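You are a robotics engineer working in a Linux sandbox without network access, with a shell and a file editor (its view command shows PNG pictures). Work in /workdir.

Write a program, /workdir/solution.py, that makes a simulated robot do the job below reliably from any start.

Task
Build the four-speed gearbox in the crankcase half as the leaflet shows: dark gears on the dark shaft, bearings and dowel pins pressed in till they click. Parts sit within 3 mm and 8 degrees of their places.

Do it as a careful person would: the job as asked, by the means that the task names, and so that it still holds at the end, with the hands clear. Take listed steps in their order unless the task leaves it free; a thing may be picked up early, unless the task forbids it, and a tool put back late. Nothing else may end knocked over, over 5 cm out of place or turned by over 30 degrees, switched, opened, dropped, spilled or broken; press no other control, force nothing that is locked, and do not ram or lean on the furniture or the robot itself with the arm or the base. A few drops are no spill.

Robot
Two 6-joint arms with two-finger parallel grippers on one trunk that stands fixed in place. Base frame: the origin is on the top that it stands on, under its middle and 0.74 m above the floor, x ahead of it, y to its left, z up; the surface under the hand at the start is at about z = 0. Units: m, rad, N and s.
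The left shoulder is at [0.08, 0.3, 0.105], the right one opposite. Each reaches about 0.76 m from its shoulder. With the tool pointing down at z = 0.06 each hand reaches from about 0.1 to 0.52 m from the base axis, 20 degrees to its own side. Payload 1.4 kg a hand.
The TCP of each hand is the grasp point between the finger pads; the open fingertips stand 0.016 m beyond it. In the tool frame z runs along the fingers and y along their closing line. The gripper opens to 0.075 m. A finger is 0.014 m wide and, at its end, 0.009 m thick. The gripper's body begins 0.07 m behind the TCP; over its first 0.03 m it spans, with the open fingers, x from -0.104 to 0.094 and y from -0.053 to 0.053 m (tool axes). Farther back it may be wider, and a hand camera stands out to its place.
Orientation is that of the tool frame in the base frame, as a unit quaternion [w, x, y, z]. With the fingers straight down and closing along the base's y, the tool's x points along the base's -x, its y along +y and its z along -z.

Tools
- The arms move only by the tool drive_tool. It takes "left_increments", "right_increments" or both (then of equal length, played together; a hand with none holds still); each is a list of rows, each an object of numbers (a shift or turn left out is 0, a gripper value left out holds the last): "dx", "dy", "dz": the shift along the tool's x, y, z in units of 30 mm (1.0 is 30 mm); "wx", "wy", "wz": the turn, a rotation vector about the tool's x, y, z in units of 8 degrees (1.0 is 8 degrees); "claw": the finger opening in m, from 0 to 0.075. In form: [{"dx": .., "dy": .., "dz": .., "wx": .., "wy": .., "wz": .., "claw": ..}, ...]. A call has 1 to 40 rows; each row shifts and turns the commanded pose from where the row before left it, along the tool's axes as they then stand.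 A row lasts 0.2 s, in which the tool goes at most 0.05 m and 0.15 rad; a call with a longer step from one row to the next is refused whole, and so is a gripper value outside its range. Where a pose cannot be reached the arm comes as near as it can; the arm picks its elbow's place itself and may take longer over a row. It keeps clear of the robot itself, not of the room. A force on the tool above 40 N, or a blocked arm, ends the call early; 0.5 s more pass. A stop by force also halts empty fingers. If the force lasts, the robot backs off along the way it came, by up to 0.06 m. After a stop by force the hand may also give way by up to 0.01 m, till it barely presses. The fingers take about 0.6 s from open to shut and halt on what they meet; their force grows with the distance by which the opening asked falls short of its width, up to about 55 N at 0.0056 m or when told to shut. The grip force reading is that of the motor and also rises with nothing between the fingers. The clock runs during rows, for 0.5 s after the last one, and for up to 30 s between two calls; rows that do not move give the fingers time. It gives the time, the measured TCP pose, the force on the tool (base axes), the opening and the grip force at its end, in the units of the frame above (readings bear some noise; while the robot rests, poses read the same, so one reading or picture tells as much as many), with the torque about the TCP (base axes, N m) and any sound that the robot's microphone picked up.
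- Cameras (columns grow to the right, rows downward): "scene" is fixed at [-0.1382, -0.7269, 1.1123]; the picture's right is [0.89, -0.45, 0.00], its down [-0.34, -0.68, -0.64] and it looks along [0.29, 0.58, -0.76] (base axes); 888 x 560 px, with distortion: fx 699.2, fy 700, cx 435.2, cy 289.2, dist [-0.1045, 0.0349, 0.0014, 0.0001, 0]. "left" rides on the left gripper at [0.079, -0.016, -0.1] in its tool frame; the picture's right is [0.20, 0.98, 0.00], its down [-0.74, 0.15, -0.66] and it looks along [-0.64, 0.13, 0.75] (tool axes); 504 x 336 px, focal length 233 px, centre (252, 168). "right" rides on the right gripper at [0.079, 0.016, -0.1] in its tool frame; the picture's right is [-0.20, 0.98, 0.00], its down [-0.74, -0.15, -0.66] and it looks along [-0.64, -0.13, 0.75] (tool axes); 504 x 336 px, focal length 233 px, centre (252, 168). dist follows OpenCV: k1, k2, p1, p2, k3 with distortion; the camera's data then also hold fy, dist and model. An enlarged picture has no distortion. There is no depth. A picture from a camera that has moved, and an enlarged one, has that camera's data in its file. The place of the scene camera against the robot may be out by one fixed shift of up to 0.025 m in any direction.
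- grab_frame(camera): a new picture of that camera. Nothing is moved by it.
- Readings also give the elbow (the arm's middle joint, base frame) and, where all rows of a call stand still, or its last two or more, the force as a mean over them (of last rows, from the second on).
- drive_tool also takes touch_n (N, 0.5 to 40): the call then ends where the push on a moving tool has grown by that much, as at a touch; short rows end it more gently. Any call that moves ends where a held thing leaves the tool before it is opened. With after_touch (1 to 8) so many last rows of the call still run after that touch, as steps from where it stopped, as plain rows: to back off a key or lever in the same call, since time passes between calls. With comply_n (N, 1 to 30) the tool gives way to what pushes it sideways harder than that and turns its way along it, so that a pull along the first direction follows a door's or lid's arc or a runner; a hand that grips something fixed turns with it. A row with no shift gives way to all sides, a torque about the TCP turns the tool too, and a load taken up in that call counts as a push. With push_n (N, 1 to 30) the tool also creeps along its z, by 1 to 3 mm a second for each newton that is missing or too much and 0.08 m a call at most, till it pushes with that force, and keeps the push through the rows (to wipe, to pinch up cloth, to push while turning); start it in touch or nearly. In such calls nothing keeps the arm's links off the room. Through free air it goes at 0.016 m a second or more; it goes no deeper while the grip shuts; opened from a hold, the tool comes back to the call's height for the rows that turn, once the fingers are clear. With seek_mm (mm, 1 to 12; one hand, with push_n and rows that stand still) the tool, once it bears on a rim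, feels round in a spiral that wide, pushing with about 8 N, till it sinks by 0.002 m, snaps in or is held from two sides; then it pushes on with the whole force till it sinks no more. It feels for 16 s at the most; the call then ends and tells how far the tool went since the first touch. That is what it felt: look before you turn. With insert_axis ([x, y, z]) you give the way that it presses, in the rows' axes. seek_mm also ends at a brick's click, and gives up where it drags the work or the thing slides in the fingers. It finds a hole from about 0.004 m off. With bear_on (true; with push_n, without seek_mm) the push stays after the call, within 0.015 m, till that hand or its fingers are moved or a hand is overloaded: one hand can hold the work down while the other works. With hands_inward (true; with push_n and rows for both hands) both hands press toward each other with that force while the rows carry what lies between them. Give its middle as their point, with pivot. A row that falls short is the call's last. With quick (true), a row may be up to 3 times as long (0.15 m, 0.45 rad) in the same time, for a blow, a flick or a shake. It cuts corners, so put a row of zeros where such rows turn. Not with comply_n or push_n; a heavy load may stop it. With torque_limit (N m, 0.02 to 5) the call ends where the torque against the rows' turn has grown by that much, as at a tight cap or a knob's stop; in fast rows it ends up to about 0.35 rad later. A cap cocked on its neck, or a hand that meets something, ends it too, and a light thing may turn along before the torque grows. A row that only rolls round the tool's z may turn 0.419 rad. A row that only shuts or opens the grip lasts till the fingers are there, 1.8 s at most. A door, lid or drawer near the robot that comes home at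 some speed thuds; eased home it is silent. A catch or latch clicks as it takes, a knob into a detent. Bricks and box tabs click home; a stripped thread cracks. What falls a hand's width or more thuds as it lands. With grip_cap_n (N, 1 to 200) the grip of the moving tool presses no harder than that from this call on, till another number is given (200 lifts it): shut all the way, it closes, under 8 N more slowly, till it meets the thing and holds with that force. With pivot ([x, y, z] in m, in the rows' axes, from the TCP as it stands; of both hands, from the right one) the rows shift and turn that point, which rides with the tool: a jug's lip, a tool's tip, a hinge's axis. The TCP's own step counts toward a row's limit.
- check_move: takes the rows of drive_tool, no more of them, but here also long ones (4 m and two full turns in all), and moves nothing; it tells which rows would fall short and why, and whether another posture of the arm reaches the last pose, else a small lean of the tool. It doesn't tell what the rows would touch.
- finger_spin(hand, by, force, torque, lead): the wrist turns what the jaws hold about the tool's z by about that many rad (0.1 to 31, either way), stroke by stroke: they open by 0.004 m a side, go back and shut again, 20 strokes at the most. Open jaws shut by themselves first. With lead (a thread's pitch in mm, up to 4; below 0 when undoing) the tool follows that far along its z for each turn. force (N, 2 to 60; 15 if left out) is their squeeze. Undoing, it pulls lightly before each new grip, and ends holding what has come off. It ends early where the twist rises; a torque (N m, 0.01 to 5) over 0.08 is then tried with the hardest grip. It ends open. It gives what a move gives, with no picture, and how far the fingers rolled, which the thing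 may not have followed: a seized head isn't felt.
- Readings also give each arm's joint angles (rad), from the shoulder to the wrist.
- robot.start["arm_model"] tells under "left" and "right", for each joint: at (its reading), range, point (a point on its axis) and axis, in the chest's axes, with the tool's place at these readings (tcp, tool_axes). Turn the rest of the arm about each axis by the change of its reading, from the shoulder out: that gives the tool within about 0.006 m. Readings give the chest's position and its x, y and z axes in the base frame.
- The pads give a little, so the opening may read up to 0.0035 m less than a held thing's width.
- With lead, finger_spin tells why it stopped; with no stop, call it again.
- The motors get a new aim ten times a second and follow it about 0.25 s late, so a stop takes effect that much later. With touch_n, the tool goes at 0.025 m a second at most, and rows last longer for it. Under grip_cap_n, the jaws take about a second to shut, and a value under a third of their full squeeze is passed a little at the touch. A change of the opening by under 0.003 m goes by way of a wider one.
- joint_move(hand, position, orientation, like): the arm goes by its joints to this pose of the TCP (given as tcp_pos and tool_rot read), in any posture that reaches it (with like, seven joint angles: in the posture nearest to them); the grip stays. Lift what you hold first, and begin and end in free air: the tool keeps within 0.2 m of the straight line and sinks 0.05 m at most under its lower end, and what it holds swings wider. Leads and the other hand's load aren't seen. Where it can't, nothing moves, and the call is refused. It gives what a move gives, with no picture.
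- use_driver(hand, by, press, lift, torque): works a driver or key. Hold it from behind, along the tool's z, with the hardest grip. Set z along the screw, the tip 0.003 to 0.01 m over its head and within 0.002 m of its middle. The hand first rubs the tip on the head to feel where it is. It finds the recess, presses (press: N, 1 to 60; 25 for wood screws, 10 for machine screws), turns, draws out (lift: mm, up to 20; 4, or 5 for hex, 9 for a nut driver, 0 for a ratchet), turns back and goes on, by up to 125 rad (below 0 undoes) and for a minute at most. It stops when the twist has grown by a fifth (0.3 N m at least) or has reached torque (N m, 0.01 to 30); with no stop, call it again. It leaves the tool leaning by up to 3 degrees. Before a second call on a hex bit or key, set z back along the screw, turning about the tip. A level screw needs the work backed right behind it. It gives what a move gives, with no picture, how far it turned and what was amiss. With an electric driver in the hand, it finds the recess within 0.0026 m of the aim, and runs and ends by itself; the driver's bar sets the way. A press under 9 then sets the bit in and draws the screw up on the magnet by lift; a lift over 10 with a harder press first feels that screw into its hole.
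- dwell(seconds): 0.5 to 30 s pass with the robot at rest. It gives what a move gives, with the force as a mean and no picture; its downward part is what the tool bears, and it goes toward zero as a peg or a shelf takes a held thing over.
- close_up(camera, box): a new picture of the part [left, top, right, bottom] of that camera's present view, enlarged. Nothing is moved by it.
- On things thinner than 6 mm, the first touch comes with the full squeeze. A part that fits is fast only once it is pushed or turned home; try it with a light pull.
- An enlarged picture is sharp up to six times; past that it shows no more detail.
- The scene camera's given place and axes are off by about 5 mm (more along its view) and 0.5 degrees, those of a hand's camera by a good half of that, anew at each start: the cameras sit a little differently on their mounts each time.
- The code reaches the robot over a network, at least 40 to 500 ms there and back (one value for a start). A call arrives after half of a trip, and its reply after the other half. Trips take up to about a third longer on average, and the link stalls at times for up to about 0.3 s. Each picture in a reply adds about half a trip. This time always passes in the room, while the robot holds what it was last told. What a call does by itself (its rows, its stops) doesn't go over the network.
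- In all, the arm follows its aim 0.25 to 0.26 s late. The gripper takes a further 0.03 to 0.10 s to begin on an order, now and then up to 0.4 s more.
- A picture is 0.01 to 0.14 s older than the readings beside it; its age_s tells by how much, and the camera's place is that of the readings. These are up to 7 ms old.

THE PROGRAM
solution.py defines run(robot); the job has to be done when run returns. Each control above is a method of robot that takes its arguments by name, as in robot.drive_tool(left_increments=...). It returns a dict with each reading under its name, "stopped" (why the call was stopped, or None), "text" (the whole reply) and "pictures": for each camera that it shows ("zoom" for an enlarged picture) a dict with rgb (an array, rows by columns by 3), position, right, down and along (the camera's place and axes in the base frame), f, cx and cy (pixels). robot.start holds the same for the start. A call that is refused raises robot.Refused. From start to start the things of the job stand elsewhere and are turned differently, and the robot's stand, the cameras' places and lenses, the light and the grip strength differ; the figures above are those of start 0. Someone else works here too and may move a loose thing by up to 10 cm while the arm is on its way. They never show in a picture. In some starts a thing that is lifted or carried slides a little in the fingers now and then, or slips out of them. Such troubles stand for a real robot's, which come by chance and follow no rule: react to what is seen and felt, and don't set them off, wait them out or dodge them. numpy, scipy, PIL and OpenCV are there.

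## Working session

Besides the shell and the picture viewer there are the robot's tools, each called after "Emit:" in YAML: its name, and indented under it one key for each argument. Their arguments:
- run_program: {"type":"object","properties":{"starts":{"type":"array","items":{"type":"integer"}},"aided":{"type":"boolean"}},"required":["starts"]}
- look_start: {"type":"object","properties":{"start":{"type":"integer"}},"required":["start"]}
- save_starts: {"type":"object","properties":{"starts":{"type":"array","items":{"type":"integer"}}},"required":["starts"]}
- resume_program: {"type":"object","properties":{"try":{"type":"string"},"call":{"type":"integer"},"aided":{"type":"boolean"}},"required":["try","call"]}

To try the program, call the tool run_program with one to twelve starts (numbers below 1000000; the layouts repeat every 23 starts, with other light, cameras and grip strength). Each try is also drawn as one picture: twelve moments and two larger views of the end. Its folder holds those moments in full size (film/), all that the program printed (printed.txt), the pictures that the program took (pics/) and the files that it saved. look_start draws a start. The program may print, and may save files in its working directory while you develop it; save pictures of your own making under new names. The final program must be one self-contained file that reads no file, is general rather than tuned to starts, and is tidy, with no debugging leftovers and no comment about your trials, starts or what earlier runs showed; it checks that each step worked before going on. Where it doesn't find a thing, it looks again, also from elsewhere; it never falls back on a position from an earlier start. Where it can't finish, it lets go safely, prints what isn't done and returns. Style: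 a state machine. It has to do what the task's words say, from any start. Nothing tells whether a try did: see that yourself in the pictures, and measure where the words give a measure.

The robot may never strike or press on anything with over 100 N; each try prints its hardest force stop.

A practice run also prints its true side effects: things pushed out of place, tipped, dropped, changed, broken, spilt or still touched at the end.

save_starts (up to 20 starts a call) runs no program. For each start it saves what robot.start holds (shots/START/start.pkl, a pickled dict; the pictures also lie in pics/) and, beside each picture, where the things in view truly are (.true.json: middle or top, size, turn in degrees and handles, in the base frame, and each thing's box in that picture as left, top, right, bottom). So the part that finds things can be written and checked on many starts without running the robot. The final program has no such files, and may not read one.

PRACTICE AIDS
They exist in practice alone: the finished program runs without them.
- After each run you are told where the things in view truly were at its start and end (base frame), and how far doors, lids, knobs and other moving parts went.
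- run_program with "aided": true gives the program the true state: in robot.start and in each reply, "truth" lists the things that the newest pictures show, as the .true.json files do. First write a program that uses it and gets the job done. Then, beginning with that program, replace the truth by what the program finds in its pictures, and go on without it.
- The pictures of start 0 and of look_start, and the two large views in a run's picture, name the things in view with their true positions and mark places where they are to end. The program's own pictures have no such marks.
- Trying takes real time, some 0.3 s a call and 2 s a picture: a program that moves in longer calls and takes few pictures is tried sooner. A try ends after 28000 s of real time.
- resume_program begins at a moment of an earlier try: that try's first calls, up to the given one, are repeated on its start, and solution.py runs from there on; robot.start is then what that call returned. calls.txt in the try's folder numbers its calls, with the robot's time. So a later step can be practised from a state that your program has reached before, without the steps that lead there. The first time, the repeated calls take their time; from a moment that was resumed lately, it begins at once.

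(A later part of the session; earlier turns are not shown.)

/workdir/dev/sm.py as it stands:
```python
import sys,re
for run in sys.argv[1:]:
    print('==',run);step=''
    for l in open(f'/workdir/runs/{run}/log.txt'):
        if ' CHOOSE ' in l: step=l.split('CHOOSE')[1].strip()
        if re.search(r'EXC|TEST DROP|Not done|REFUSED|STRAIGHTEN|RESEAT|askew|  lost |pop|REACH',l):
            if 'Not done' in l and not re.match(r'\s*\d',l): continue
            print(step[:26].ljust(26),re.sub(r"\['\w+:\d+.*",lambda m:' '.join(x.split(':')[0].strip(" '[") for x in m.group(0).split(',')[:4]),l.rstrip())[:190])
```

Emit:
run_program:
  starts: [35,59,14,15,16,17,18,19,20,21,22,28]

```text
start 35: the program ran to its end; ended at 1805 s after 906 calls; force stops 0; side effects: none; picture: runs/020_start35/film.png
truly, at the start (base frame, m): dark main shaft middle [0.462, -0.058, 0.054], turned -90.0 degrees; bright counter shaft middle [0.462, -0.113, 0.054], turned -90.0 degrees; shift drum middle [0.434, -0.308, 0.016], turned 176.0 degrees; kick starter shaft middle [0.086, -0.008, 0.055], turned -114.0 degrees; white-ringed bright gear middle [0.295, 0.321, 0.008], turned 155.0 degrees; red-ringed bright gear middle [0.499, 0.364, 0.008], turned 155.0 degrees; red-ringed dark gear middle [0.398, 0.405, 0.008], turned 45.0 degrees; yellow-ringed bright gear middle [0.484, 0.525, 0.008], turned 131.0 degrees; yellow-ringed dark gear middle [0.2, 0.032, 0.008], turned 53.0 degrees; blue-ringed bright gear middle [0.43, 0.315, 0.008], turned 90.0 degrees; blue-ringed dark gear middle [0.15, 0.379, 0.008], turned -95.0 degrees; spacer ring middle [0.543, -0.178, 0.005], turned 95.0 degrees; bronze bush middle [0.518, -0.285, 0.007], turned -10.0 degrees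; spacer ring middle [0.245, -0.043, 0.005], turned -102.0 degrees; bronze bush middle [0.592, -0.241, 0.007], turned 65.0 degrees; shaft bearing middle [0.332, -0.283, 0.005], turned -69.0 degrees
truly, at the end (base frame, m): dark main shaft middle [0.36, 0.142, 0.074], turned -78.0 degrees; bright counter shaft middle [0.36, 0.102, 0.074], turned -44.0 degrees; shift drum middle [0.408, 0.13, 0.067], turned -3.0 degrees; kick starter shaft middle [0.36, 0.055, 0.081], turned 53.0 degrees; white-ringed bright gear middle [0.36, 0.102, 0.043], turned 107.0 degrees; red-ringed bright gear middle [0.36, 0.101, 0.058], turned 47.0 degrees; yellow-ringed bright gear middle [0.36, 0.101, 0.073], turned 23.0 degrees; yellow-ringed dark gear middle [0.36, 0.142, 0.073], turned 29.0 degrees; blue-ringed bright gear middle [0.359, 0.101, 0.088], turned 18.0 degrees; blue-ringed dark gear middle [0.36, 0.142, 0.088], turned 1.0 degrees; spacer ring middle [0.359, 0.101, 0.1], turned 107.0 degrees; bronze bush middle [0.36, 0.102, 0.112], turned 86.0 degrees; spacer ring middle [0.36, 0.142, 0.1], turned -102.0 degrees; bronze bush middle [0.36, 0.142, 0.112], turned 138.0 degrees; shaft bearing middle [0.36, 0.142, 0.031], turned -77.0 degrees; cush bush middle [0.26, 0.61, 0.012], turned -90.0 degrees
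left 0 t 1805.3 real 4495

start 59: the program ran to its end; ended at 1258 s after 661 calls; force stops 0; side effects: none; picture: runs/020_start59/film.png
truly, at the start (base frame, m): dark main shaft middle [0.44, -0.45, 0.054], turned -81.0 degrees; bright counter shaft middle [0.448, -0.504, 0.054], turned -81.0 degrees; shift drum middle [0.249, -0.547, 0.041], turned -168.0 degrees; kick starter shaft middle [0.328, -0.706, 0.055], turned -78.0 degrees; white-ringed bright gear middle [0.157, 0.052, 0.008], turned 64.0 degrees; red-ringed bright gear middle [0.296, -0.133, 0.008], turned -21.0 degrees; red-ringed dark gear middle [0.408, -0.109, 0.008], turned -108.0 degrees; yellow-ringed dark gear middle [0.065, -0.1, 0.008], turned 167.0 degrees; blue-ringed bright gear middle [0.35, -0.023, 0.008], turned -71.0 degrees; blue-ringed dark gear middle [0.211, -0.223, 0.008], turned 77.0 degrees; spacer ring middle [0.525, -0.69, 0.005], turned 20.0 degrees; bronze bush middle [0.182, -0.543, 0.007], turned -169.0 degrees; spacer ring middle [0.339, -0.503, 0.005], turned -21.0 degrees; bronze bush middle [0.138, -0.353, 0.007], turned -108.0 degrees; shaft bearing middle [0.562, -0.487, 0.005], turned -98.0 degrees; dowel pin middle [0.258, -0.631, 0.011], turned -34.0 degrees
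truly, at the end (base frame, m): dark main shaft middle [0.36, -0.258, 0.074], turned -117.0 degrees; bright counter shaft middle [0.36, -0.298, 0.074], turned -117.0 degrees; shift drum middle [0.408, -0.27, 0.067], turned -109.0 degrees; kick starter shaft middle [0.36, -0.345, 0.081], turned -6.0 degrees; white-ringed bright gear middle [0.36, -0.298, 0.043], turned -81.0 degrees; red-ringed bright gear middle [0.36, -0.298, 0.058], turned -10.0 degrees; red-ringed dark gear middle [0.36, -0.258, 0.058], turned -48.0 degrees; yellow-ringed bright gear middle [0.36, -0.298, 0.073], turned -136.0 degrees; yellow-ringed dark gear middle [0.36, -0.258, 0.073], turned -96.0 degrees; blue-ringed bright gear middle [0.36, -0.298, 0.088], turned 157.0 degrees; blue-ringed dark gear middle [0.36, -0.258, 0.088], turned 162.0 degrees; spacer ring middle [0.36, -0.298, 0.1], turned -26.0 degrees; bronze bush middle [0.36, -0.257, 0.112], turned 47.0 degrees; spacer ring middle [0.36, -0.257, 0.1], turned 40.0 degrees; bronze bush middle [0.36, -0.298, 0.112], turned -144.0 degrees; shaft bearing middle [0.36, -0.298, 0.031], turned 10.0 degrees
left 0 t 1258.3 real 3423

start 14: the program ran to its end; ended at 1204 s after 647 calls; force stops 0; side effects: none; picture: runs/020_start14/film.png
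truly, at the start (base frame, m): dark main shaft middle [0.44, -0.448, 0.054], turned -88.0 degrees; bright counter shaft middle [0.442, -0.503, 0.054], turned -88.0 degrees; shift drum middle [0.319, -0.419, 0.041], turned 145.0 degrees; kick starter shaft middle [0.592, -0.588, 0.055], turned -91.0 degrees; white-ringed bright gear middle [0.273, -0.104, 0.008], turned -131.0 degrees; red-ringed bright gear middle [0.503, -0.209, 0.008], turned 134.0 degrees; red-ringed dark gear middle [0.501, -0.065, 0.008], turned 160.0 degrees; yellow-ringed bright gear middle [0.2, -0.2, 0.008], turned -57.0 degrees; yellow-ringed dark gear middle [0.293, -0.006, 0.008], turned -173.0 degrees; blue-ringed bright gear middle [0.394, -0.016, 0.008], turned -35.0 degrees; blue-ringed dark gear middle [0.466, 0.093, 0.008], turned -177.0 degrees; spacer ring middle [0.209, -0.263, 0.005], turned -100.0 degrees; bronze bush middle [0.21, -0.689, 0.007], turned 179.0 degrees; spacer ring middle [0.282, -0.66, 0.005], turned -5.0 degrees; bronze bush middle [0.23, -0.596, 0.007], turned -42.0 degrees; shaft bearing middle [0.299, -0.527, 0.005], turned -79.0 degrees
truly, at the end (base frame, m): dark main shaft middle [0.36, -0.257, 0.074], turned -112.0 degrees; bright counter shaft middle [0.36, -0.298, 0.074], turned -112.0 degrees; shift drum middle [0.408, -0.27, 0.067], turned -131.0 degrees; kick starter shaft middle [0.36, -0.345, 0.081], turned -6.0 degrees; white-ringed bright gear middle [0.36, -0.298, 0.043], turned 133.0 degrees; red-ringed bright gear middle [0.36, -0.298, 0.058], turned -141.0 degrees; red-ringed dark gear middle [0.36, -0.258, 0.058], turned -162.0 degrees; yellow-ringed bright gear middle [0.36, -0.298, 0.073], turned 136.0 degrees; yellow-ringed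 dark gear middle [0.36, -0.257, 0.073], turned -149.0 degrees; blue-ringed bright gear middle [0.36, -0.297, 0.088], turned -166.0 degrees; blue-ringed dark gear middle [0.36, -0.257, 0.088], turned -141.0 degrees; spacer ring middle [0.36, -0.297, 0.1], turned 9.0 degrees; bronze bush middle [0.36, -0.297, 0.112], turned 168.0 degrees; spacer ring middle [0.36, -0.257, 0.1], turned 115.0 degrees; bronze bush middle [0.36, -0.257, 0.112], turned 78.0 degrees; shaft bearing middle [0.36, -0.258, 0.031], turned -102.0 degrees
left 0 t 1203.8 real 3206

start 15: the program ran to its end; ended at 1639 s after 377 calls; force stops 0; side effects: none; picture: runs/020_start15/film.png
truly, at the start (base frame, m): dark main shaft middle [0.449, -0.455, 0.054], turned -93.0 degrees; bright counter shaft middle [0.447, -0.51, 0.054], turned -93.0 degrees; shift drum middle [0.586, -0.571, 0.041], turned 151.0 degrees; kick starter shaft middle [0.156, -0.44, 0.055], turned -165.0 degrees; white-ringed bright gear middle [0.432, -0.107, 0.008], turned -149.0 degrees; red-ringed bright gear middle [0.185, -0.099, 0.008], turned 172.0 degrees; red-ringed dark gear middle [0.311, -0.003, 0.008], turned 161.0 degrees; yellow-ringed bright gear middle [0.196, -0.225, 0.008], turned 173.0 degrees; yellow-ringed dark gear middle [0.243, 0.031, 0.008], turned 104.0 degrees; blue-ringed bright gear middle [0.476, 0.121, 0.008], turned -173.0 degrees; blue-ringed dark gear middle [0.457, 0.015, 0.008], turned 38.0 degrees; spacer ring middle [0.266, -0.567, 0.005], turned -53.0 degrees; bronze bush middle [0.287, -0.684, 0.007], turned -43.0 degrees; spacer ring middle [0.205, -0.314, 0.005], turned 92.0 degrees; bronze bush middle [0.217, -0.634, 0.007], turned -110.0 degrees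; shaft bearing middle [0.344, -0.492, 0.005], turned -167.0 degrees
truly, at the end (base frame, m): dark main shaft middle [0.36, -0.258, 0.074], turned -105.0 degrees; bright counter shaft middle [0.36, -0.298, 0.074], turned -105.0 degrees; shift drum middle [0.586, -0.571, 0.041], turned 151.0 degrees; kick starter shaft middle [0.36, -0.345, 0.081], turned -87.0 degrees; white-ringed bright gear middle [0.36, -0.298, 0.043], turned 138.0 degrees; red-ringed bright gear middle [0.398, -0.321, 0.039], turned -94.0 degrees; red-ringed dark gear middle [0.36, -0.258, 0.058], turned -140.0 degrees; yellow-ringed bright gear middle [0.196, -0.225, 0.008], turned 173.0 degrees; yellow-ringed dark gear middle [0.243, 0.031, 0.008], turned 104.0 degrees; blue-ringed bright gear middle [0.476, 0.121, 0.008], turned -173.0 degrees; blue-ringed dark gear middle [0.457, 0.015, 0.008], turned 38.0 degrees; spacer ring middle [0.266, -0.567, 0.005], turned -53.0 degrees; bronze bush middle [0.287, -0.684, 0.007], turned -43.0 degrees; spacer ring middle [0.205, -0.314, 0.005], turned 92.0 degrees; bronze bush middle [0.217, -0.634, 0.007], turned -110.0 degrees; shaft bearing middle [0.36, -0.258, 0.031], turned -144.0 degrees
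left 12 t 1638.8 real 4515

start 16: the program ran to its end; ended at 1744 s after 737 calls; force stops 0; side effects: none; picture: runs/020_start16/film.png
truly, at the start (base frame, m): dark main shaft middle [0.454, -0.459, 0.054], turned -95.0 degrees; bright counter shaft middle [0.449, -0.513, 0.054], turned -95.0 degrees; shift drum middle [0.246, -0.467, 0.041], turned -144.0 degrees; kick starter shaft middle [0.6, -0.614, 0.055], turned 60.0 degrees; white-ringed bright gear middle [0.401, -0.045, 0.008], turned -39.0 degrees; red-ringed bright gear middle [0.174, 0.005, 0.008], turned 32.0 degrees; red-ringed dark gear middle [0.546, 0.088, 0.008], turned 2.0 degrees; yellow-ringed bright gear middle [0.172, -0.23, 0.008], turned 140.0 degrees; yellow-ringed dark gear middle [0.172, -0.083, 0.008], turned 42.0 degrees; blue-ringed bright gear middle [0.226, -0.149, 0.008], turned -77.0 degrees; blue-ringed dark gear middle [0.508, -0.056, 0.008], turned -163.0 degrees; spacer ring middle [0.341, -0.444, 0.005], turned -27.0 degrees; bronze bush middle [0.422, -0.712, 0.007], turned -11.0 degrees; spacer ring middle [0.167, -0.696, 0.005], turned 58.0 degrees; bronze bush middle [0.188, -0.47, 0.007], turned 91.0 degrees; shaft bearing middle [0.234, -0.6, 0.005], turned -113.0 degrees
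truly, at the end (base frame, m): dark main shaft middle [0.36, -0.258, 0.074], turned -95.0 degrees; bright counter shaft middle [0.36, -0.298, 0.074], turned -131.0 degrees; shift drum middle [0.408, -0.27, 0.067], turned -96.0 degrees; kick starter shaft middle [0.36, -0.345, 0.081], turned 105.0 degrees; white-ringed bright gear middle [0.36, -0.298, 0.043], turned -124.0 degrees; red-ringed bright gear middle [0.361, -0.298, 0.058], turned 20.0 degrees; red-ringed dark gear middle [0.36, -0.258, 0.058], turned -11.0 degrees; yellow-ringed bright gear middle [0.361, -0.298, 0.073], turned -148.0 degrees; yellow-ringed dark gear middle [0.36, -0.258, 0.073], turned 41.0 degrees; blue-ringed bright gear middle [0.361, -0.299, 0.088], turned -173.0 degrees; blue-ringed dark gear middle [0.36, -0.258, 0.088], turned -116.0 degrees; spacer ring middle [0.361, -0.299, 0.1], turned -2.0 degrees; bronze bush middle [0.361, -0.298, 0.112], turned -18.0 degrees; spacer ring middle [0.36, -0.257, 0.1], turned -169.0 degrees; bronze bush middle [0.36, -0.257, 0.112], turned -66.0 degrees; shaft bearing middle [0.36, -0.258, 0.031], turned -125.0 degrees
left 0 t 1744.2 real 4366

start 17: the program ran to its end; ended at 1403 s after 683 calls; force stops 0; side effects: none; picture: runs/020_start17/film.png
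truly, at the start (base frame, m): dark main shaft middle [0.452, -0.086, 0.054], turned -88.0 degrees; bright counter shaft middle [0.454, -0.141, 0.054], turned -88.0 degrees; shift drum middle [0.555, -0.244, 0.041], turned -55.0 degrees; kick starter shaft middle [0.261, -0.171, 0.055], turned -154.0 degrees; white-ringed bright gear middle [0.223, 0.032, 0.008], turned 132.0 degrees; red-ringed bright gear middle [0.437, 0.449, 0.008], turned 161.0 degrees; red-ringed dark gear middle [0.501, 0.267, 0.008], turned -68.0 degrees; yellow-ringed bright gear middle [0.237, 0.213, 0.008], turned -28.0 degrees; yellow-ringed dark gear middle [0.189, 0.115, 0.008], turned -43.0 degrees; blue-ringed bright gear middle [0.5, 0.041, 0.008], turned 110.0 degrees; spacer ring middle [0.244, -0.091, 0.005], turned -37.0 degrees; bronze bush middle [0.363, -0.301, 0.007], turned 110.0 degrees; spacer ring middle [0.181, -0.211, 0.005], turned -91.0 degrees; bronze bush middle [0.544, -0.134, 0.007], turned -140.0 degrees; shaft bearing middle [0.278, -0.306, 0.005], turned 176.0 degrees; dowel pin middle [0.349, -0.25, 0.011], turned -82.0 degrees
truly, at the end (base frame, m): dark main shaft middle [0.36, 0.142, 0.074], turned -88.0 degrees; bright counter shaft middle [0.36, 0.102, 0.074], turned -40.0 degrees; shift drum middle [0.408, 0.13, 0.067], turned 54.0 degrees; kick starter shaft middle [0.36, 0.055, 0.081], turned -130.0 degrees; white-ringed bright gear middle [0.36, 0.101, 0.043], turned 156.0 degrees; red-ringed bright gear middle [0.36, 0.101, 0.058], turned 54.0 degrees; red-ringed dark gear middle [0.36, 0.142, 0.058], turned -152.0 degrees; yellow-ringed bright gear middle [0.36, 0.101, 0.073], turned -100.0 degrees; yellow-ringed dark gear middle [0.36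, 0.142, 0.073], turned -79.0 degrees; blue-ringed bright gear middle [0.36, 0.101, 0.088], turned 14.0 degrees; blue-ringed dark gear middle [0.36, 0.142, 0.088], turned -171.0 degrees; spacer ring middle [0.36, 0.142, 0.1], turned -61.0 degrees; bronze bush middle [0.36, 0.142, 0.112], turned 122.0 degrees; spacer ring middle [0.36, 0.101, 0.1], turned -79.0 degrees; bronze bush middle [0.36, 0.102, 0.112], turned -105.0 degrees; dowel pin middle [0.41, 0.034, 0.052], turned -25.0 degrees
left 0 t 1403.2 real 3461

start 18: the program ran to its end; ended at 2091 s after 824 calls; force stops 0; side effects: none; picture: runs/020_start18/film.png
truly, at the start (base frame, m): dark main shaft middle [0.376, -0.598, 0.054], turned -87.0 degrees; bright counter shaft middle [0.378, -0.653, 0.054], turned -87.0 degrees; shift drum middle [0.478, -0.68, 0.041], turned 40.0 degrees; kick starter shaft middle [0.213, -0.803, 0.055], turned 67.0 degrees; white-ringed bright gear middle [0.456, -0.094, 0.008], turned 147.0 degrees; red-ringed bright gear middle [0.312, -0.102, 0.008], turned 87.0 degrees; red-ringed dark gear middle [0.257, -0.217, 0.008], turned -44.0 degrees; yellow-ringed bright gear middle [0.408, -0.199, 0.008], turned -22.0 degrees; yellow-ringed dark gear middle [0.183, -0.098, 0.008], turned 171.0 degrees; blue-ringed dark gear middle [0.187, -0.335, 0.008], turned -119.0 degrees; spacer ring middle [0.171, -0.452, 0.005], turned -145.0 degrees; bronze bush middle [0.226, -0.42, 0.007], turned 6.0 degrees; spacer ring middle [0.267, -0.543, 0.005], turned 56.0 degrees; bronze bush middle [0.193, -0.515, 0.007], turned -123.0 degrees; shaft bearing middle [0.273, -0.644, 0.005], turned 47.0 degrees; dowel pin middle [0.517, -0.384, 0.011],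 turned 133.0 degrees
truly, at the end (base frame, m): dark main shaft middle [0.36, -0.358, 0.074], turned -42.0 degrees; bright counter shaft middle [0.36, -0.398, 0.074], turned -99.0 degrees; shift drum middle [0.408, -0.37, 0.067], turned 111.0 degrees; kick starter shaft middle [0.362, -0.437, 0.081], turned 169.0 degrees; white-ringed bright gear middle [0.36, -0.398, 0.043], turned 74.0 degrees; red-ringed bright gear middle [0.36, -0.398, 0.058], turned 134.0 degrees; yellow-ringed bright gear middle [0.36, -0.398, 0.073], turned -119.0 degrees; yellow-ringed dark gear middle [0.36, -0.357, 0.073], turned -142.0 degrees; blue-ringed bright gear middle [0.36, -0.398, 0.088], turned 109.0 degrees; blue-ringed dark gear middle [0.36, -0.358, 0.088], turned -144.0 degrees; spacer ring middle [0.36, -0.357, 0.1], turned -2.0 degrees; bronze bush middle [0.359, -0.397, 0.112], turned -7.0 degrees; spacer ring middle [0.36, -0.398, 0.1], turned 7.0 degrees; bronze bush middle [0.36, -0.358, 0.112], turned -148.0 degrees; dowel pin middle [0.33, -0.308, 0.052], turned -119.0 degrees; dowel pin middle [0.39, -0.422, 0.031], turned -100.0 degrees
left 1 t 2090.8 real 4807

start 19: the program ran to its end; ended at 1641 s after 794 calls; force stops 0; side effects: none; picture: runs/020_start19/film.png
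truly, at the start (base frame, m): dark main shaft middle [0.462, -0.054, 0.054], turned -83.0 degrees; bright counter shaft middle [0.469, -0.108, 0.054], turned -83.0 degrees; shift drum middle [0.495, 0.072, 0.041], turned 122.0 degrees; white-ringed bright gear middle [0.134, 0.079, 0.008], turned -30.0 degrees; red-ringed dark gear middle [0.532, 0.36, 0.008], turned -14.0 degrees; yellow-ringed bright gear middle [0.358, 0.307, 0.008], turned -156.0 degrees; yellow-ringed dark gear middle [0.449, 0.288, 0.008], turned 129.0 degrees; blue-ringed bright gear middle [0.427, 0.372, 0.008], turned 72.0 degrees; blue-ringed dark gear middle [0.216, 0.357, 0.008], turned -10.0 degrees; spacer ring middle [0.254, 0.075, 0.005], turned -144.0 degrees; bronze bush middle [0.327, -0.053, 0.007], turned 171.0 degrees; spacer ring middle [0.124, -0.168, 0.005], turned -125.0 degrees; bronze bush middle [0.218, -0.019, 0.007], turned -136.0 degrees; shaft bearing middle [0.327, -0.233, 0.005], turned -7.0 degrees; dowel pin middle [0.408, -0.288, 0.011], turned -174.0 degrees; shaft bearing middle [0.207, -0.093, 0.005], turned -150.0 degrees
truly, at the end (base frame, m): dark main shaft middle [0.36, 0.142, 0.074], turned -72.0 degrees; bright counter shaft middle [0.359, 0.1, 0.074], turned -47.0 degrees; shift drum middle [0.408, 0.13, 0.067], turned 158.0 degrees; kick starter shaft middle [0.36, 0.055, 0.081], turned 169.0 degrees; white-ringed bright gear middle [0.36, 0.102, 0.043], turned 7.0 degrees; red-ringed bright gear middle [0.36, 0.101, 0.058], turned -132.0 degrees; yellow-ringed bright gear middle [0.359, 0.1, 0.073], turned 30.0 degrees; yellow-ringed dark gear middle [0.36, 0.142, 0.073], turned 45.0 degrees; blue-ringed bright gear middle [0.359, 0.1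, 0.088], turned -35.0 degrees; blue-ringed dark gear middle [0.36, 0.142, 0.088], turned -154.0 degrees; spacer ring middle [0.36, 0.142, 0.1], turned 133.0 degrees; bronze bush middle [0.36, 0.142, 0.112], turned 147.0 degrees; spacer ring middle [0.359, 0.1, 0.1], turned -88.0 degrees; bronze bush middle [0.358, 0.099, 0.112], turned -171.0 degrees; dowel pin middle [0.33, 0.192, 0.052], turned -31.0 degrees; dowel pin middle [0.464, 0.135, 0.011], turned -20.0 degrees
left 1 t 1641.0 real 3946

start 20: the program ran to its end; ended at 1314 s after 680 calls; force stops 0; side effects: none; picture: runs/020_start20/film.png
truly, at the start (base frame, m): dark main shaft middle [0.494, -0.058, 0.054], turned -90.0 degrees; bright counter shaft middle [0.495, -0.113, 0.054], turned -90.0 degrees; shift drum middle [0.166, 0.094, 0.041], turned 178.0 degrees; kick starter shaft middle [0.12, -0.035, 0.055], turned 48.0 degrees; white-ringed bright gear middle [0.234, 0.201, 0.008], turned -61.0 degrees; red-ringed bright gear middle [0.297, 0.293, 0.008], turned 133.0 degrees; red-ringed dark gear middle [0.502, 0.384, 0.008], turned 57.0 degrees; yellow-ringed bright gear middle [0.167, 0.414, 0.008], turned -43.0 degrees; yellow-ringed dark gear middle [0.406, 0.383, 0.008], turned 99.0 degrees; blue-ringed bright gear middle [0.447, 0.307, 0.008], turned 1.0 degrees; blue-ringed dark gear middle [0.499, 0.181, 0.008], turned -24.0 degrees; spacer ring middle [0.398, -0.11, 0.005], turned -166.0 degrees; bronze bush middle [0.304, -0.184, 0.007], turned -73.0 degrees; spacer ring middle [0.228, 0.058, 0.005], turned 112.0 degrees; bronze bush middle [0.284, -0.234, 0.007], turned 7.0 degrees; shaft bearing middle [0.341, -0.317, 0.005], turned -124.0 degrees
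truly, at the end (base frame, m): dark main shaft middle [0.36, 0.142, 0.074], turned -54.0 degrees; bright counter shaft middle [0.36, 0.101, 0.074], turned -54.0 degrees; shift drum middle [0.408, 0.13, 0.067], turned -130.0 degrees; kick starter shaft middle [0.36, 0.055, 0.081], turned -143.0 degrees; white-ringed bright gear middle [0.36, 0.101, 0.043], turned -97.0 degrees; red-ringed bright gear middle [0.36, 0.101, 0.058], turned 49.0 degrees; red-ringed dark gear middle [0.36, 0.142, 0.058], turned -51.0 degrees; yellow-ringed bright gear middle [0.36, 0.101, 0.073], turned -115.0 degrees; yellow-ringed dark gear middle [0.36, 0.142, 0.073], turned 3.0 degrees; blue-ringed bright gear middle [0.36, 0.1, 0.088], turned -83.0 degrees; blue-ringed dark gear middle [0.36, 0.142, 0.088], turned -107.0 degrees; spacer ring middle [0.36, 0.1, 0.1], turned 138.0 degrees; bronze bush middle [0.36, 0.142, 0.112], turned -58.0 degrees; spacer ring middle [0.36, 0.142, 0.1], turned 88.0 degrees; bronze bush middle [0.359, 0.1, 0.112], turned -9.0 degrees; dowel pin middle [0.41, 0.034, 0.052], turned 21.0 degrees
left 0 t 1313.9 real 3368

start 21: the program ran to its end; ended at 1986 s after 848 calls; force stops 0; side effects: none; picture: runs/020_start21/film.png
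truly, at the start (base frame, m): dark main shaft middle [0.47, -0.065, 0.054], turned -92.0 degrees; bright counter shaft middle [0.467, -0.12, 0.054], turned -92.0 degrees; shift drum middle [0.476, -0.317, 0.016], turned 177.0 degrees; kick starter shaft middle [0.501, 0.011, 0.055], turned -73.0 degrees; white-ringed bright gear middle [0.196, 0.087, 0.008], turned 22.0 degrees; red-ringed bright gear middle [0.204, 0.199, 0.008], turned -4.0 degrees; red-ringed dark gear middle [0.407, 0.311, 0.008], turned 84.0 degrees; yellow-ringed bright gear middle [0.301, 0.248, 0.008], turned 40.0 degrees; yellow-ringed dark gear middle [0.24, 0.546, 0.008], turned -116.0 degrees; blue-ringed bright gear middle [0.484, 0.224, 0.008], turned -127.0 degrees; blue-ringed dark gear middle [0.189, 0.302, 0.008], turned 159.0 degrees; spacer ring middle [0.257, -0.173, 0.005], turned 89.0 degrees; bronze bush middle [0.311, -0.199, 0.007], turned -20.0 degrees; spacer ring middle [0.582, -0.156, 0.005], turned -27.0 degrees; bronze bush middle [0.265, 0.107, 0.007], turned -166.0 degrees; shaft bearing middle [0.245, -0.288, 0.005], turned 4.0 degrees
truly, at the end (base frame, m): dark main shaft middle [0.36, 0.142, 0.074], turned -81.0 degrees; bright counter shaft middle [0.36, 0.102, 0.074], turned -46.0 degrees; shift drum middle [0.408, 0.13, 0.067], turned -13.0 degrees; kick starter shaft middle [0.36, 0.055, 0.081], turned -39.0 degrees; white-ringed bright gear middle [0.36, 0.102, 0.043], turned -2.0 degrees; red-ringed bright gear middle [0.36, 0.102, 0.058], turned -88.0 degrees; yellow-ringed bright gear middle [0.36, 0.102, 0.073], turned -126.0 degrees; yellow-ringed dark gear middle [0.36, 0.142, 0.073], turned 101.0 degrees; blue-ringed bright gear middle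 [0.359, 0.102, 0.088], turned 152.0 degrees; blue-ringed dark gear middle [0.36, 0.142, 0.088], turned 39.0 degrees; spacer ring middle [0.36, 0.142, 0.1], turned 64.0 degrees; bronze bush middle [0.36, 0.142, 0.112], turned -42.0 degrees; spacer ring middle [0.359, 0.102, 0.1], turned 57.0 degrees; bronze bush middle [0.36, 0.102, 0.112], turned 110.0 degrees; dowel pin middle [0.41, 0.034, 0.052], turned 91.0 degrees; shaft bearing middle [0.36, 0.142, 0.031], turned -39.0 degrees
left 0 t 1986.4 real 4637

start 22: the program ran to its end; ended at 1522 s after 799 calls; force stops 0; side effects: none; picture: runs/020_start22/film.png
truly, at the start (base frame, m): dark main shaft middle [0.484, -0.071, 0.054], turned -91.0 degrees; bright counter shaft middle [0.483, -0.126, 0.054], turned -91.0 degrees; shift drum middle [0.187, 0.05, 0.041], turned 66.0 degrees; kick starter shaft middle [0.245, -0.299, 0.055], turned -126.0 degrees; white-ringed bright gear middle [0.283, 0.464, 0.008], turned 77.0 degrees; red-ringed bright gear middle [0.152, 0.227, 0.008], turned -136.0 degrees; red-ringed dark gear middle [0.384, 0.388, 0.008], turned 111.0 degrees; yellow-ringed bright gear middle [0.257, 0.107, 0.008], turned -8.0 degrees; yellow-ringed dark gear middle [0.353, 0.298, 0.008], turned 102.0 degrees; blue-ringed bright gear middle [0.252, 0.307, 0.008], turned -93.0 degrees; blue-ringed dark gear middle [0.468, 0.418, 0.008], turned 47.0 degrees; spacer ring middle [0.258, -0.043, 0.005], turned -63.0 degrees; bronze bush middle [0.067, -0.137, 0.007], turned -29.0 degrees; spacer ring middle [0.514, 0.056, 0.005], turned -170.0 degrees; bronze bush middle [0.161, -0.102, 0.007], turned -73.0 degrees; shaft bearing middle [0.427, 0.275, 0.005],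 turned 80.0 degrees
truly, at the end (base frame, m): dark main shaft middle [0.36, 0.142, 0.074], turned -93.0 degrees; bright counter shaft middle [0.36, 0.102, 0.074], turned -56.0 degrees; shift drum middle [0.408, 0.13, 0.067], turned 102.0 degrees; kick starter shaft middle [0.36, 0.055, 0.081], turned -54.0 degrees; white-ringed bright gear middle [0.36, 0.102, 0.043], turned -8.0 degrees; red-ringed bright gear middle [0.36, 0.102, 0.058], turned 140.0 degrees; red-ringed dark gear middle [0.36, 0.142, 0.058], turned 15.0 degrees; yellow-ringed bright gear middle [0.36, 0.102, 0.073], turned -93.0 degrees; yellow-ringed dark gear middle [0.36, 0.142, 0.073], turned 18.0 degrees; blue-ringed bright gear middle [0.359, 0.102, 0.088], turned 159.0 degrees; blue-ringed dark gear middle [0.36, 0.142, 0.088], turned -49.0 degrees; spacer ring middle [0.36, 0.142, 0.1], turned -52.0 degrees; bronze bush middle [0.36, 0.102, 0.112], turned -125.0 degrees; spacer ring middle [0.359, 0.102, 0.1], turned 106.0 degrees; bronze bush middle [0.36, 0.142, 0.112], turned -145.0 degrees; shaft bearing middle [0.36, 0.142, 0.031], turned 8.0 degrees
left 0 t 1522.0 real 3691

start 28: the program ran to its end; ended at 1066 s after 463 calls; force stops 0; side effects: none; picture: runs/020_start28/film.png
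truly, at the start (base frame, m): dark main shaft middle [0.462, -0.058, 0.054], turned -90.0 degrees; bright counter shaft middle [0.462, -0.113, 0.054], turned -90.0 degrees; shift drum middle [0.553, -0.156, 0.041], turned -18.0 degrees; kick starter shaft middle [0.253, -0.145, 0.055], turned -15.0 degrees; white-ringed bright gear middle [0.125, 0.083, 0.008], turned 61.0 degrees; red-ringed bright gear middle [0.357, 0.317, 0.008], turned 164.0 degrees; red-ringed dark gear middle [0.425, 0.276, 0.008], turned -65.0 degrees; yellow-ringed bright gear middle [0.464, 0.359, 0.008], turned -138.0 degrees; yellow-ringed dark gear middle [0.286, 0.433, 0.008], turned -50.0 degrees; blue-ringed bright gear middle [0.224, 0.12, 0.008], turned 33.0 degrees; blue-ringed dark gear middle [0.119, 0.376, 0.008], turned 167.0 degrees; spacer ring middle [0.498, -0.294, 0.005], turned 58.0 degrees; bronze bush middle [0.256, -0.004, 0.007], turned -62.0 degrees; spacer ring middle [0.313, -0.052, 0.005], turned 97.0 degrees; bronze bush middle [0.2, -0.181, 0.007], turned 77.0 degrees; shaft bearing middle [0.172, -0.254, 0.005], turned -63.0 degrees
truly, at the end (base frame, m): dark main shaft middle [0.36, 0.142, 0.074], turned -90.0 degrees; bright counter shaft middle [0.36, 0.102, 0.074], turned -43.0 degrees; shift drum middle [0.553, -0.156, 0.041], turned -18.0 degrees; kick starter shaft middle [0.36, 0.055, 0.081], turned 9.0 degrees; white-ringed bright gear middle [0.36, 0.102, 0.043], turned 97.0 degrees; red-ringed bright gear middle [0.36, 0.102, 0.058], turned 80.0 degrees; red-ringed dark gear middle [0.36, 0.142, 0.058], turned -149.0 degrees; yellow-ringed bright gear middle [0.36, 0.102, 0.073], turned 114.0 degrees; yellow-ringed dark gear middle [0.36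, 0.143, 0.073], turned -163.0 degrees; blue-ringed bright gear middle [0.224, 0.12, 0.008], turned 33.0 degrees; blue-ringed dark gear middle [0.119, 0.376, 0.008], turned 167.0 degrees; spacer ring middle [0.498, -0.294, 0.005], turned 58.0 degrees; bronze bush middle [0.256, -0.004, 0.007], turned -62.0 degrees; spacer ring middle [0.313, -0.052, 0.005], turned 97.0 degrees; bronze bush middle [0.2, -0.181, 0.007], turned 77.0 degrees; dowel pin middle [0.35, -0.177, 0.011], turned 165.0 degrees
left 9 t 1066.0 real 2887
```

```bash
cd /workdir; pgrep -f mock.py; tail -2 /tmp/m1.txt; tail -3 /tmp/mock12/log.txt | cut -c1-150; python3 dev/sm.py $(ls runs | grep ^020) | cut -c1-200
```

```text
left 0 t 769.9000000000223 real 223
 583  769.9 
 583  769.9 calib left [-0.   3.1  0.4 -0.   0.9 -0. ] [ 4.9 18.4 14.7 13.9 11.2  9.9] [ 0. -0.  0. -0. -0.  0.  0.  0.  0. -0.  0.  0.  0.] [0. 0. 0.
 583  769.9 calib right [ 0.   1.7  0.4 -0.2  1.3 -0. ] [ 4.9 18.3 15.3 14.1 11.5  9.9] [-0.  0. -0. -0.  0. -0.  0.  0. -0.  0.  0. -0.  0.] [-0.  0.
== 020_start14
('red dark gear', 'main')   232  547.4   lost red dark gear []
                            645 1191.1   askew bronze bush [-0.7  1.3  0. ]
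== 020_start15
('red bright gear', 'count  260  558.7   EXC Interrupted('stopped in row 3 (right hand): the held thing left the tool; the commanded pose is now the measured one') carry line line follow
('red bright gear', 'count  376 1605.0   lost red bright gear []
('red bright gear', 'count  377 1638.8 Not done: red bright gear (counter) is not in place.
== 020_start16
                            103  654.9   lost bearing []
                            736 1734.2   askew bronze bush [ 0.6 -0.2  0. ]
== 020_start17
                            682 1392.4   askew shift drum [0.1 1.  0. ]
== 020_start18
('dowel pin', 'far pin')    632 1284.6   EXC Unseen('the part between the fingers') grasp
('dowel pin', 'far pin')    718 1529.5   lost dowel pin []
('dowel pin', 'far pin')    752 1745.8   lost dowel pin []
('dowel pin', 'far pin')    762 1800.3   EXC Unseen('the part between the fingers') grasp
('dowel pin', 'far pin')    782 1843.3   EXC Unseen('the part between the fingers') grasp
('dowel pin', 'far pin')    822 2035.7   lost dowel pin []
('dowel pin', 'far pin')    824 2090.8 Not done: dowel pin (far pin) is not in place.
== 020_start19
('yellow bright gear', 'co  408  827.1   EXC Interrupted('stopped in row 13 (left hand): the held thing left the tool; the commanded pose is now the measured one') carry travel follow follow
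('yellow bright gear', 'co  414  834.4   lost yellow bright gear []
('spacer ring', 'counter')  545 1075.2   EXC Interrupted('the part has slipped out') grasp rise follow follow
('spacer ring', 'counter')  551 1084.9   lost spacer ring []
('spacer ring', 'counter')  553 1109.9   EXC Interrupted('something holds the hand back') approach travel follow follow
('dowel pin', 'far pin')    740 1467.3   EXC Unseen('the part between the fingers') grasp
('dowel pin', 'far pin')    751 1504.7   EXC Unseen('the part between the fingers') grasp
('dowel pin', 'far pin')    762 1545.2   EXC Unseen('the part between the fingers') grasp
('dowel pin', 'far pin')    774 1586.5   EXC Unseen('the part between the fingers') grasp
('dowel pin', 'far pin')    789 1630.9   EXC Unseen('the part between the fingers') grasp
('dowel pin', 'far pin')    794 1641.0 Not done: dowel pin (far pin) is not in place.
== 020_start20
                            659 1273.3   askew bronze bush [-0.2 -2.4  0. ]
                            659 1273.3 STRAIGHTEN
                            679 1303.9   askew bronze bush [-0.5 -1.5  0. ]
== 020_start21
                             84  390.2   lost bearing []
('bearing', 'counter')      136  484.7   EXC Interrupted('stopped in row 9 (right hand): the held thing left the tool; the commanded pose is now the measured one') carry travel follow follow
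('bearing', 'counter')      145  492.6   lost bearing []
('yellow bright gear', 'co  418  972.2   EXC Interrupted('stopped in row 8 (left hand): the held thing left the tool; the commanded pose is now the measured one') carry travel follow follow
('yellow bright gear', 'co  424  982.2   lost yellow bright gear []
('dowel pin', 'far pin')    793 1849.2   lost dowel pin []
                            847 1975.5   askew shift drum [0.2 1.1 0. ]
== 020_start22
('dowel pin', 'far pin')    696 1360.4   EXC Interrupted('something holds the hand back') grasp rise follow follow
                            798 1513.5   askew bronze bush [-0.4  0.8  0. ]
                            799 1522.0 Not done: dowel pin (near pin) sits in place but was not heard to click.
== 020_start28
('bearing', 'counter')       81  285.7   REACH right hand would fall short: row 1 (row 1: the arm would meet the robot's body; short by 0.022 m and 0.0 rad; no clear posture reaches the last pose from
('bearing', 'counter')       81  285.7   EXC Interrupted('the robot would be in its own way') approach
('bearing', 'counter')       87  312.4   EXC Interrupted('something holds the hand back') approach travel follow follow
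('yellow dark gear', 'main  323  729.0   EXC Interrupted('stopped in row 1 (left hand): the held thing left the tool; the commanded pose is now the measured one') carry travel follow follow
('yellow dark gear', 'main  332  747.6   lost yellow dark gear []
('blue dark gear', 'main')  404  884.5   EXC Interrupted('something holds the hand back') approach travel follow follow
('blue dark gear', 'main')  413  908.8   REACH left hand would fall short: row 1 (row 1: the arm would meet the robot's body; short by 0.055 m and 0.0 rad; another posture of the arm reaches the last 
('blue dark gear', 'main')  413  908.8   EXC Interrupted('the robot would be in its own way') approach
('blue dark gear', 'main')  423  936.0   REACH left hand would fall short: row 1 (row 1: the arm would meet the robot's body; short by 0.019 m and 0.0 rad; no clear posture reaches the last pose from 
('blue dark gear', 'main')  423  936.0   EXC Interrupted('the robot would be in its own way') approach
('blue dark gear', 'main')  431  975.2   EXC Interrupted('something holds the hand back') approach travel follow follow
('blue dark gear', 'main')  440 1000.9   REACH left hand would fall short: row 1 (row 1: the arm would meet the robot's body; short by 0.054 m and 0.0 rad; another posture of the arm reaches the last 
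('blue dark gear', 'main')  440 1000.9   EXC Interrupted('the robot would be in its own way') approach
('blue dark gear', 'main')  448 1029.2   EXC Interrupted('something holds the hand back') approach travel follow follow
('blue dark gear', 'main')  457 1055.4   REACH left hand would fall short: row 1 (row 1: the arm would meet the robot's body; short by 0.031 m and 0.017 rad; no clear posture reaches the last pose fro
('blue dark gear', 'main')  457 1055.4   EXC Interrupted('the robot would be in its own way') approach
('blue dark gear', 'main')  463 1066.0 Not done: blue dark gear (main) is not in place.
== 020_start35
                             41  320.6   lost bearing []
('bearing', 'main')          43  355.7   EXC Interrupted('something holds the hand back') approach travel follow follow
('bearing', 'main')          49  393.7   EXC Interrupted('something holds the hand back') approach travel follow follow
('dowel pin', 'far pin')    864 1723.6   EXC Unseen('the part between the fingers') grasp
                            905 1795.0   askew shift drum [0.2 1.2 0. ]
                            906 1805.3 Not done: dowel pin (near pin) sits in place but was not heard to click.
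== 020_start59
('dowel pin', 'far pin')    609 1167.1   EXC Unseen('the part between the fingers') grasp
('dowel pin', 'far pin')    620 1190.9   EXC Unseen('the part between the fingers') grasp
                            660 1250.2   askew bronze bush [-0.4  0.2  0. ]
```

```bash
cd /workdir; wc -l src/*.py; ls runs | tail -14; nproc
```

```text
   100 src/a_geometry.py
   123 src/b_shapes.py
   229 src/c_vision.py
   241 src/d_parts.py
   373 src/e_arm.py
   265 src/f_planner.py
   168 src/g_choice.py
   258 src/h_search.py
   164 src/i_hand.py
   566 src/j_job.py
  2487 total
018_start12
018_start36
020_start14
020_start15
020_start16
020_start17
020_start18
020_start19
020_start20
020_start21
020_start22
020_start28
020_start35
020_start59
2
```

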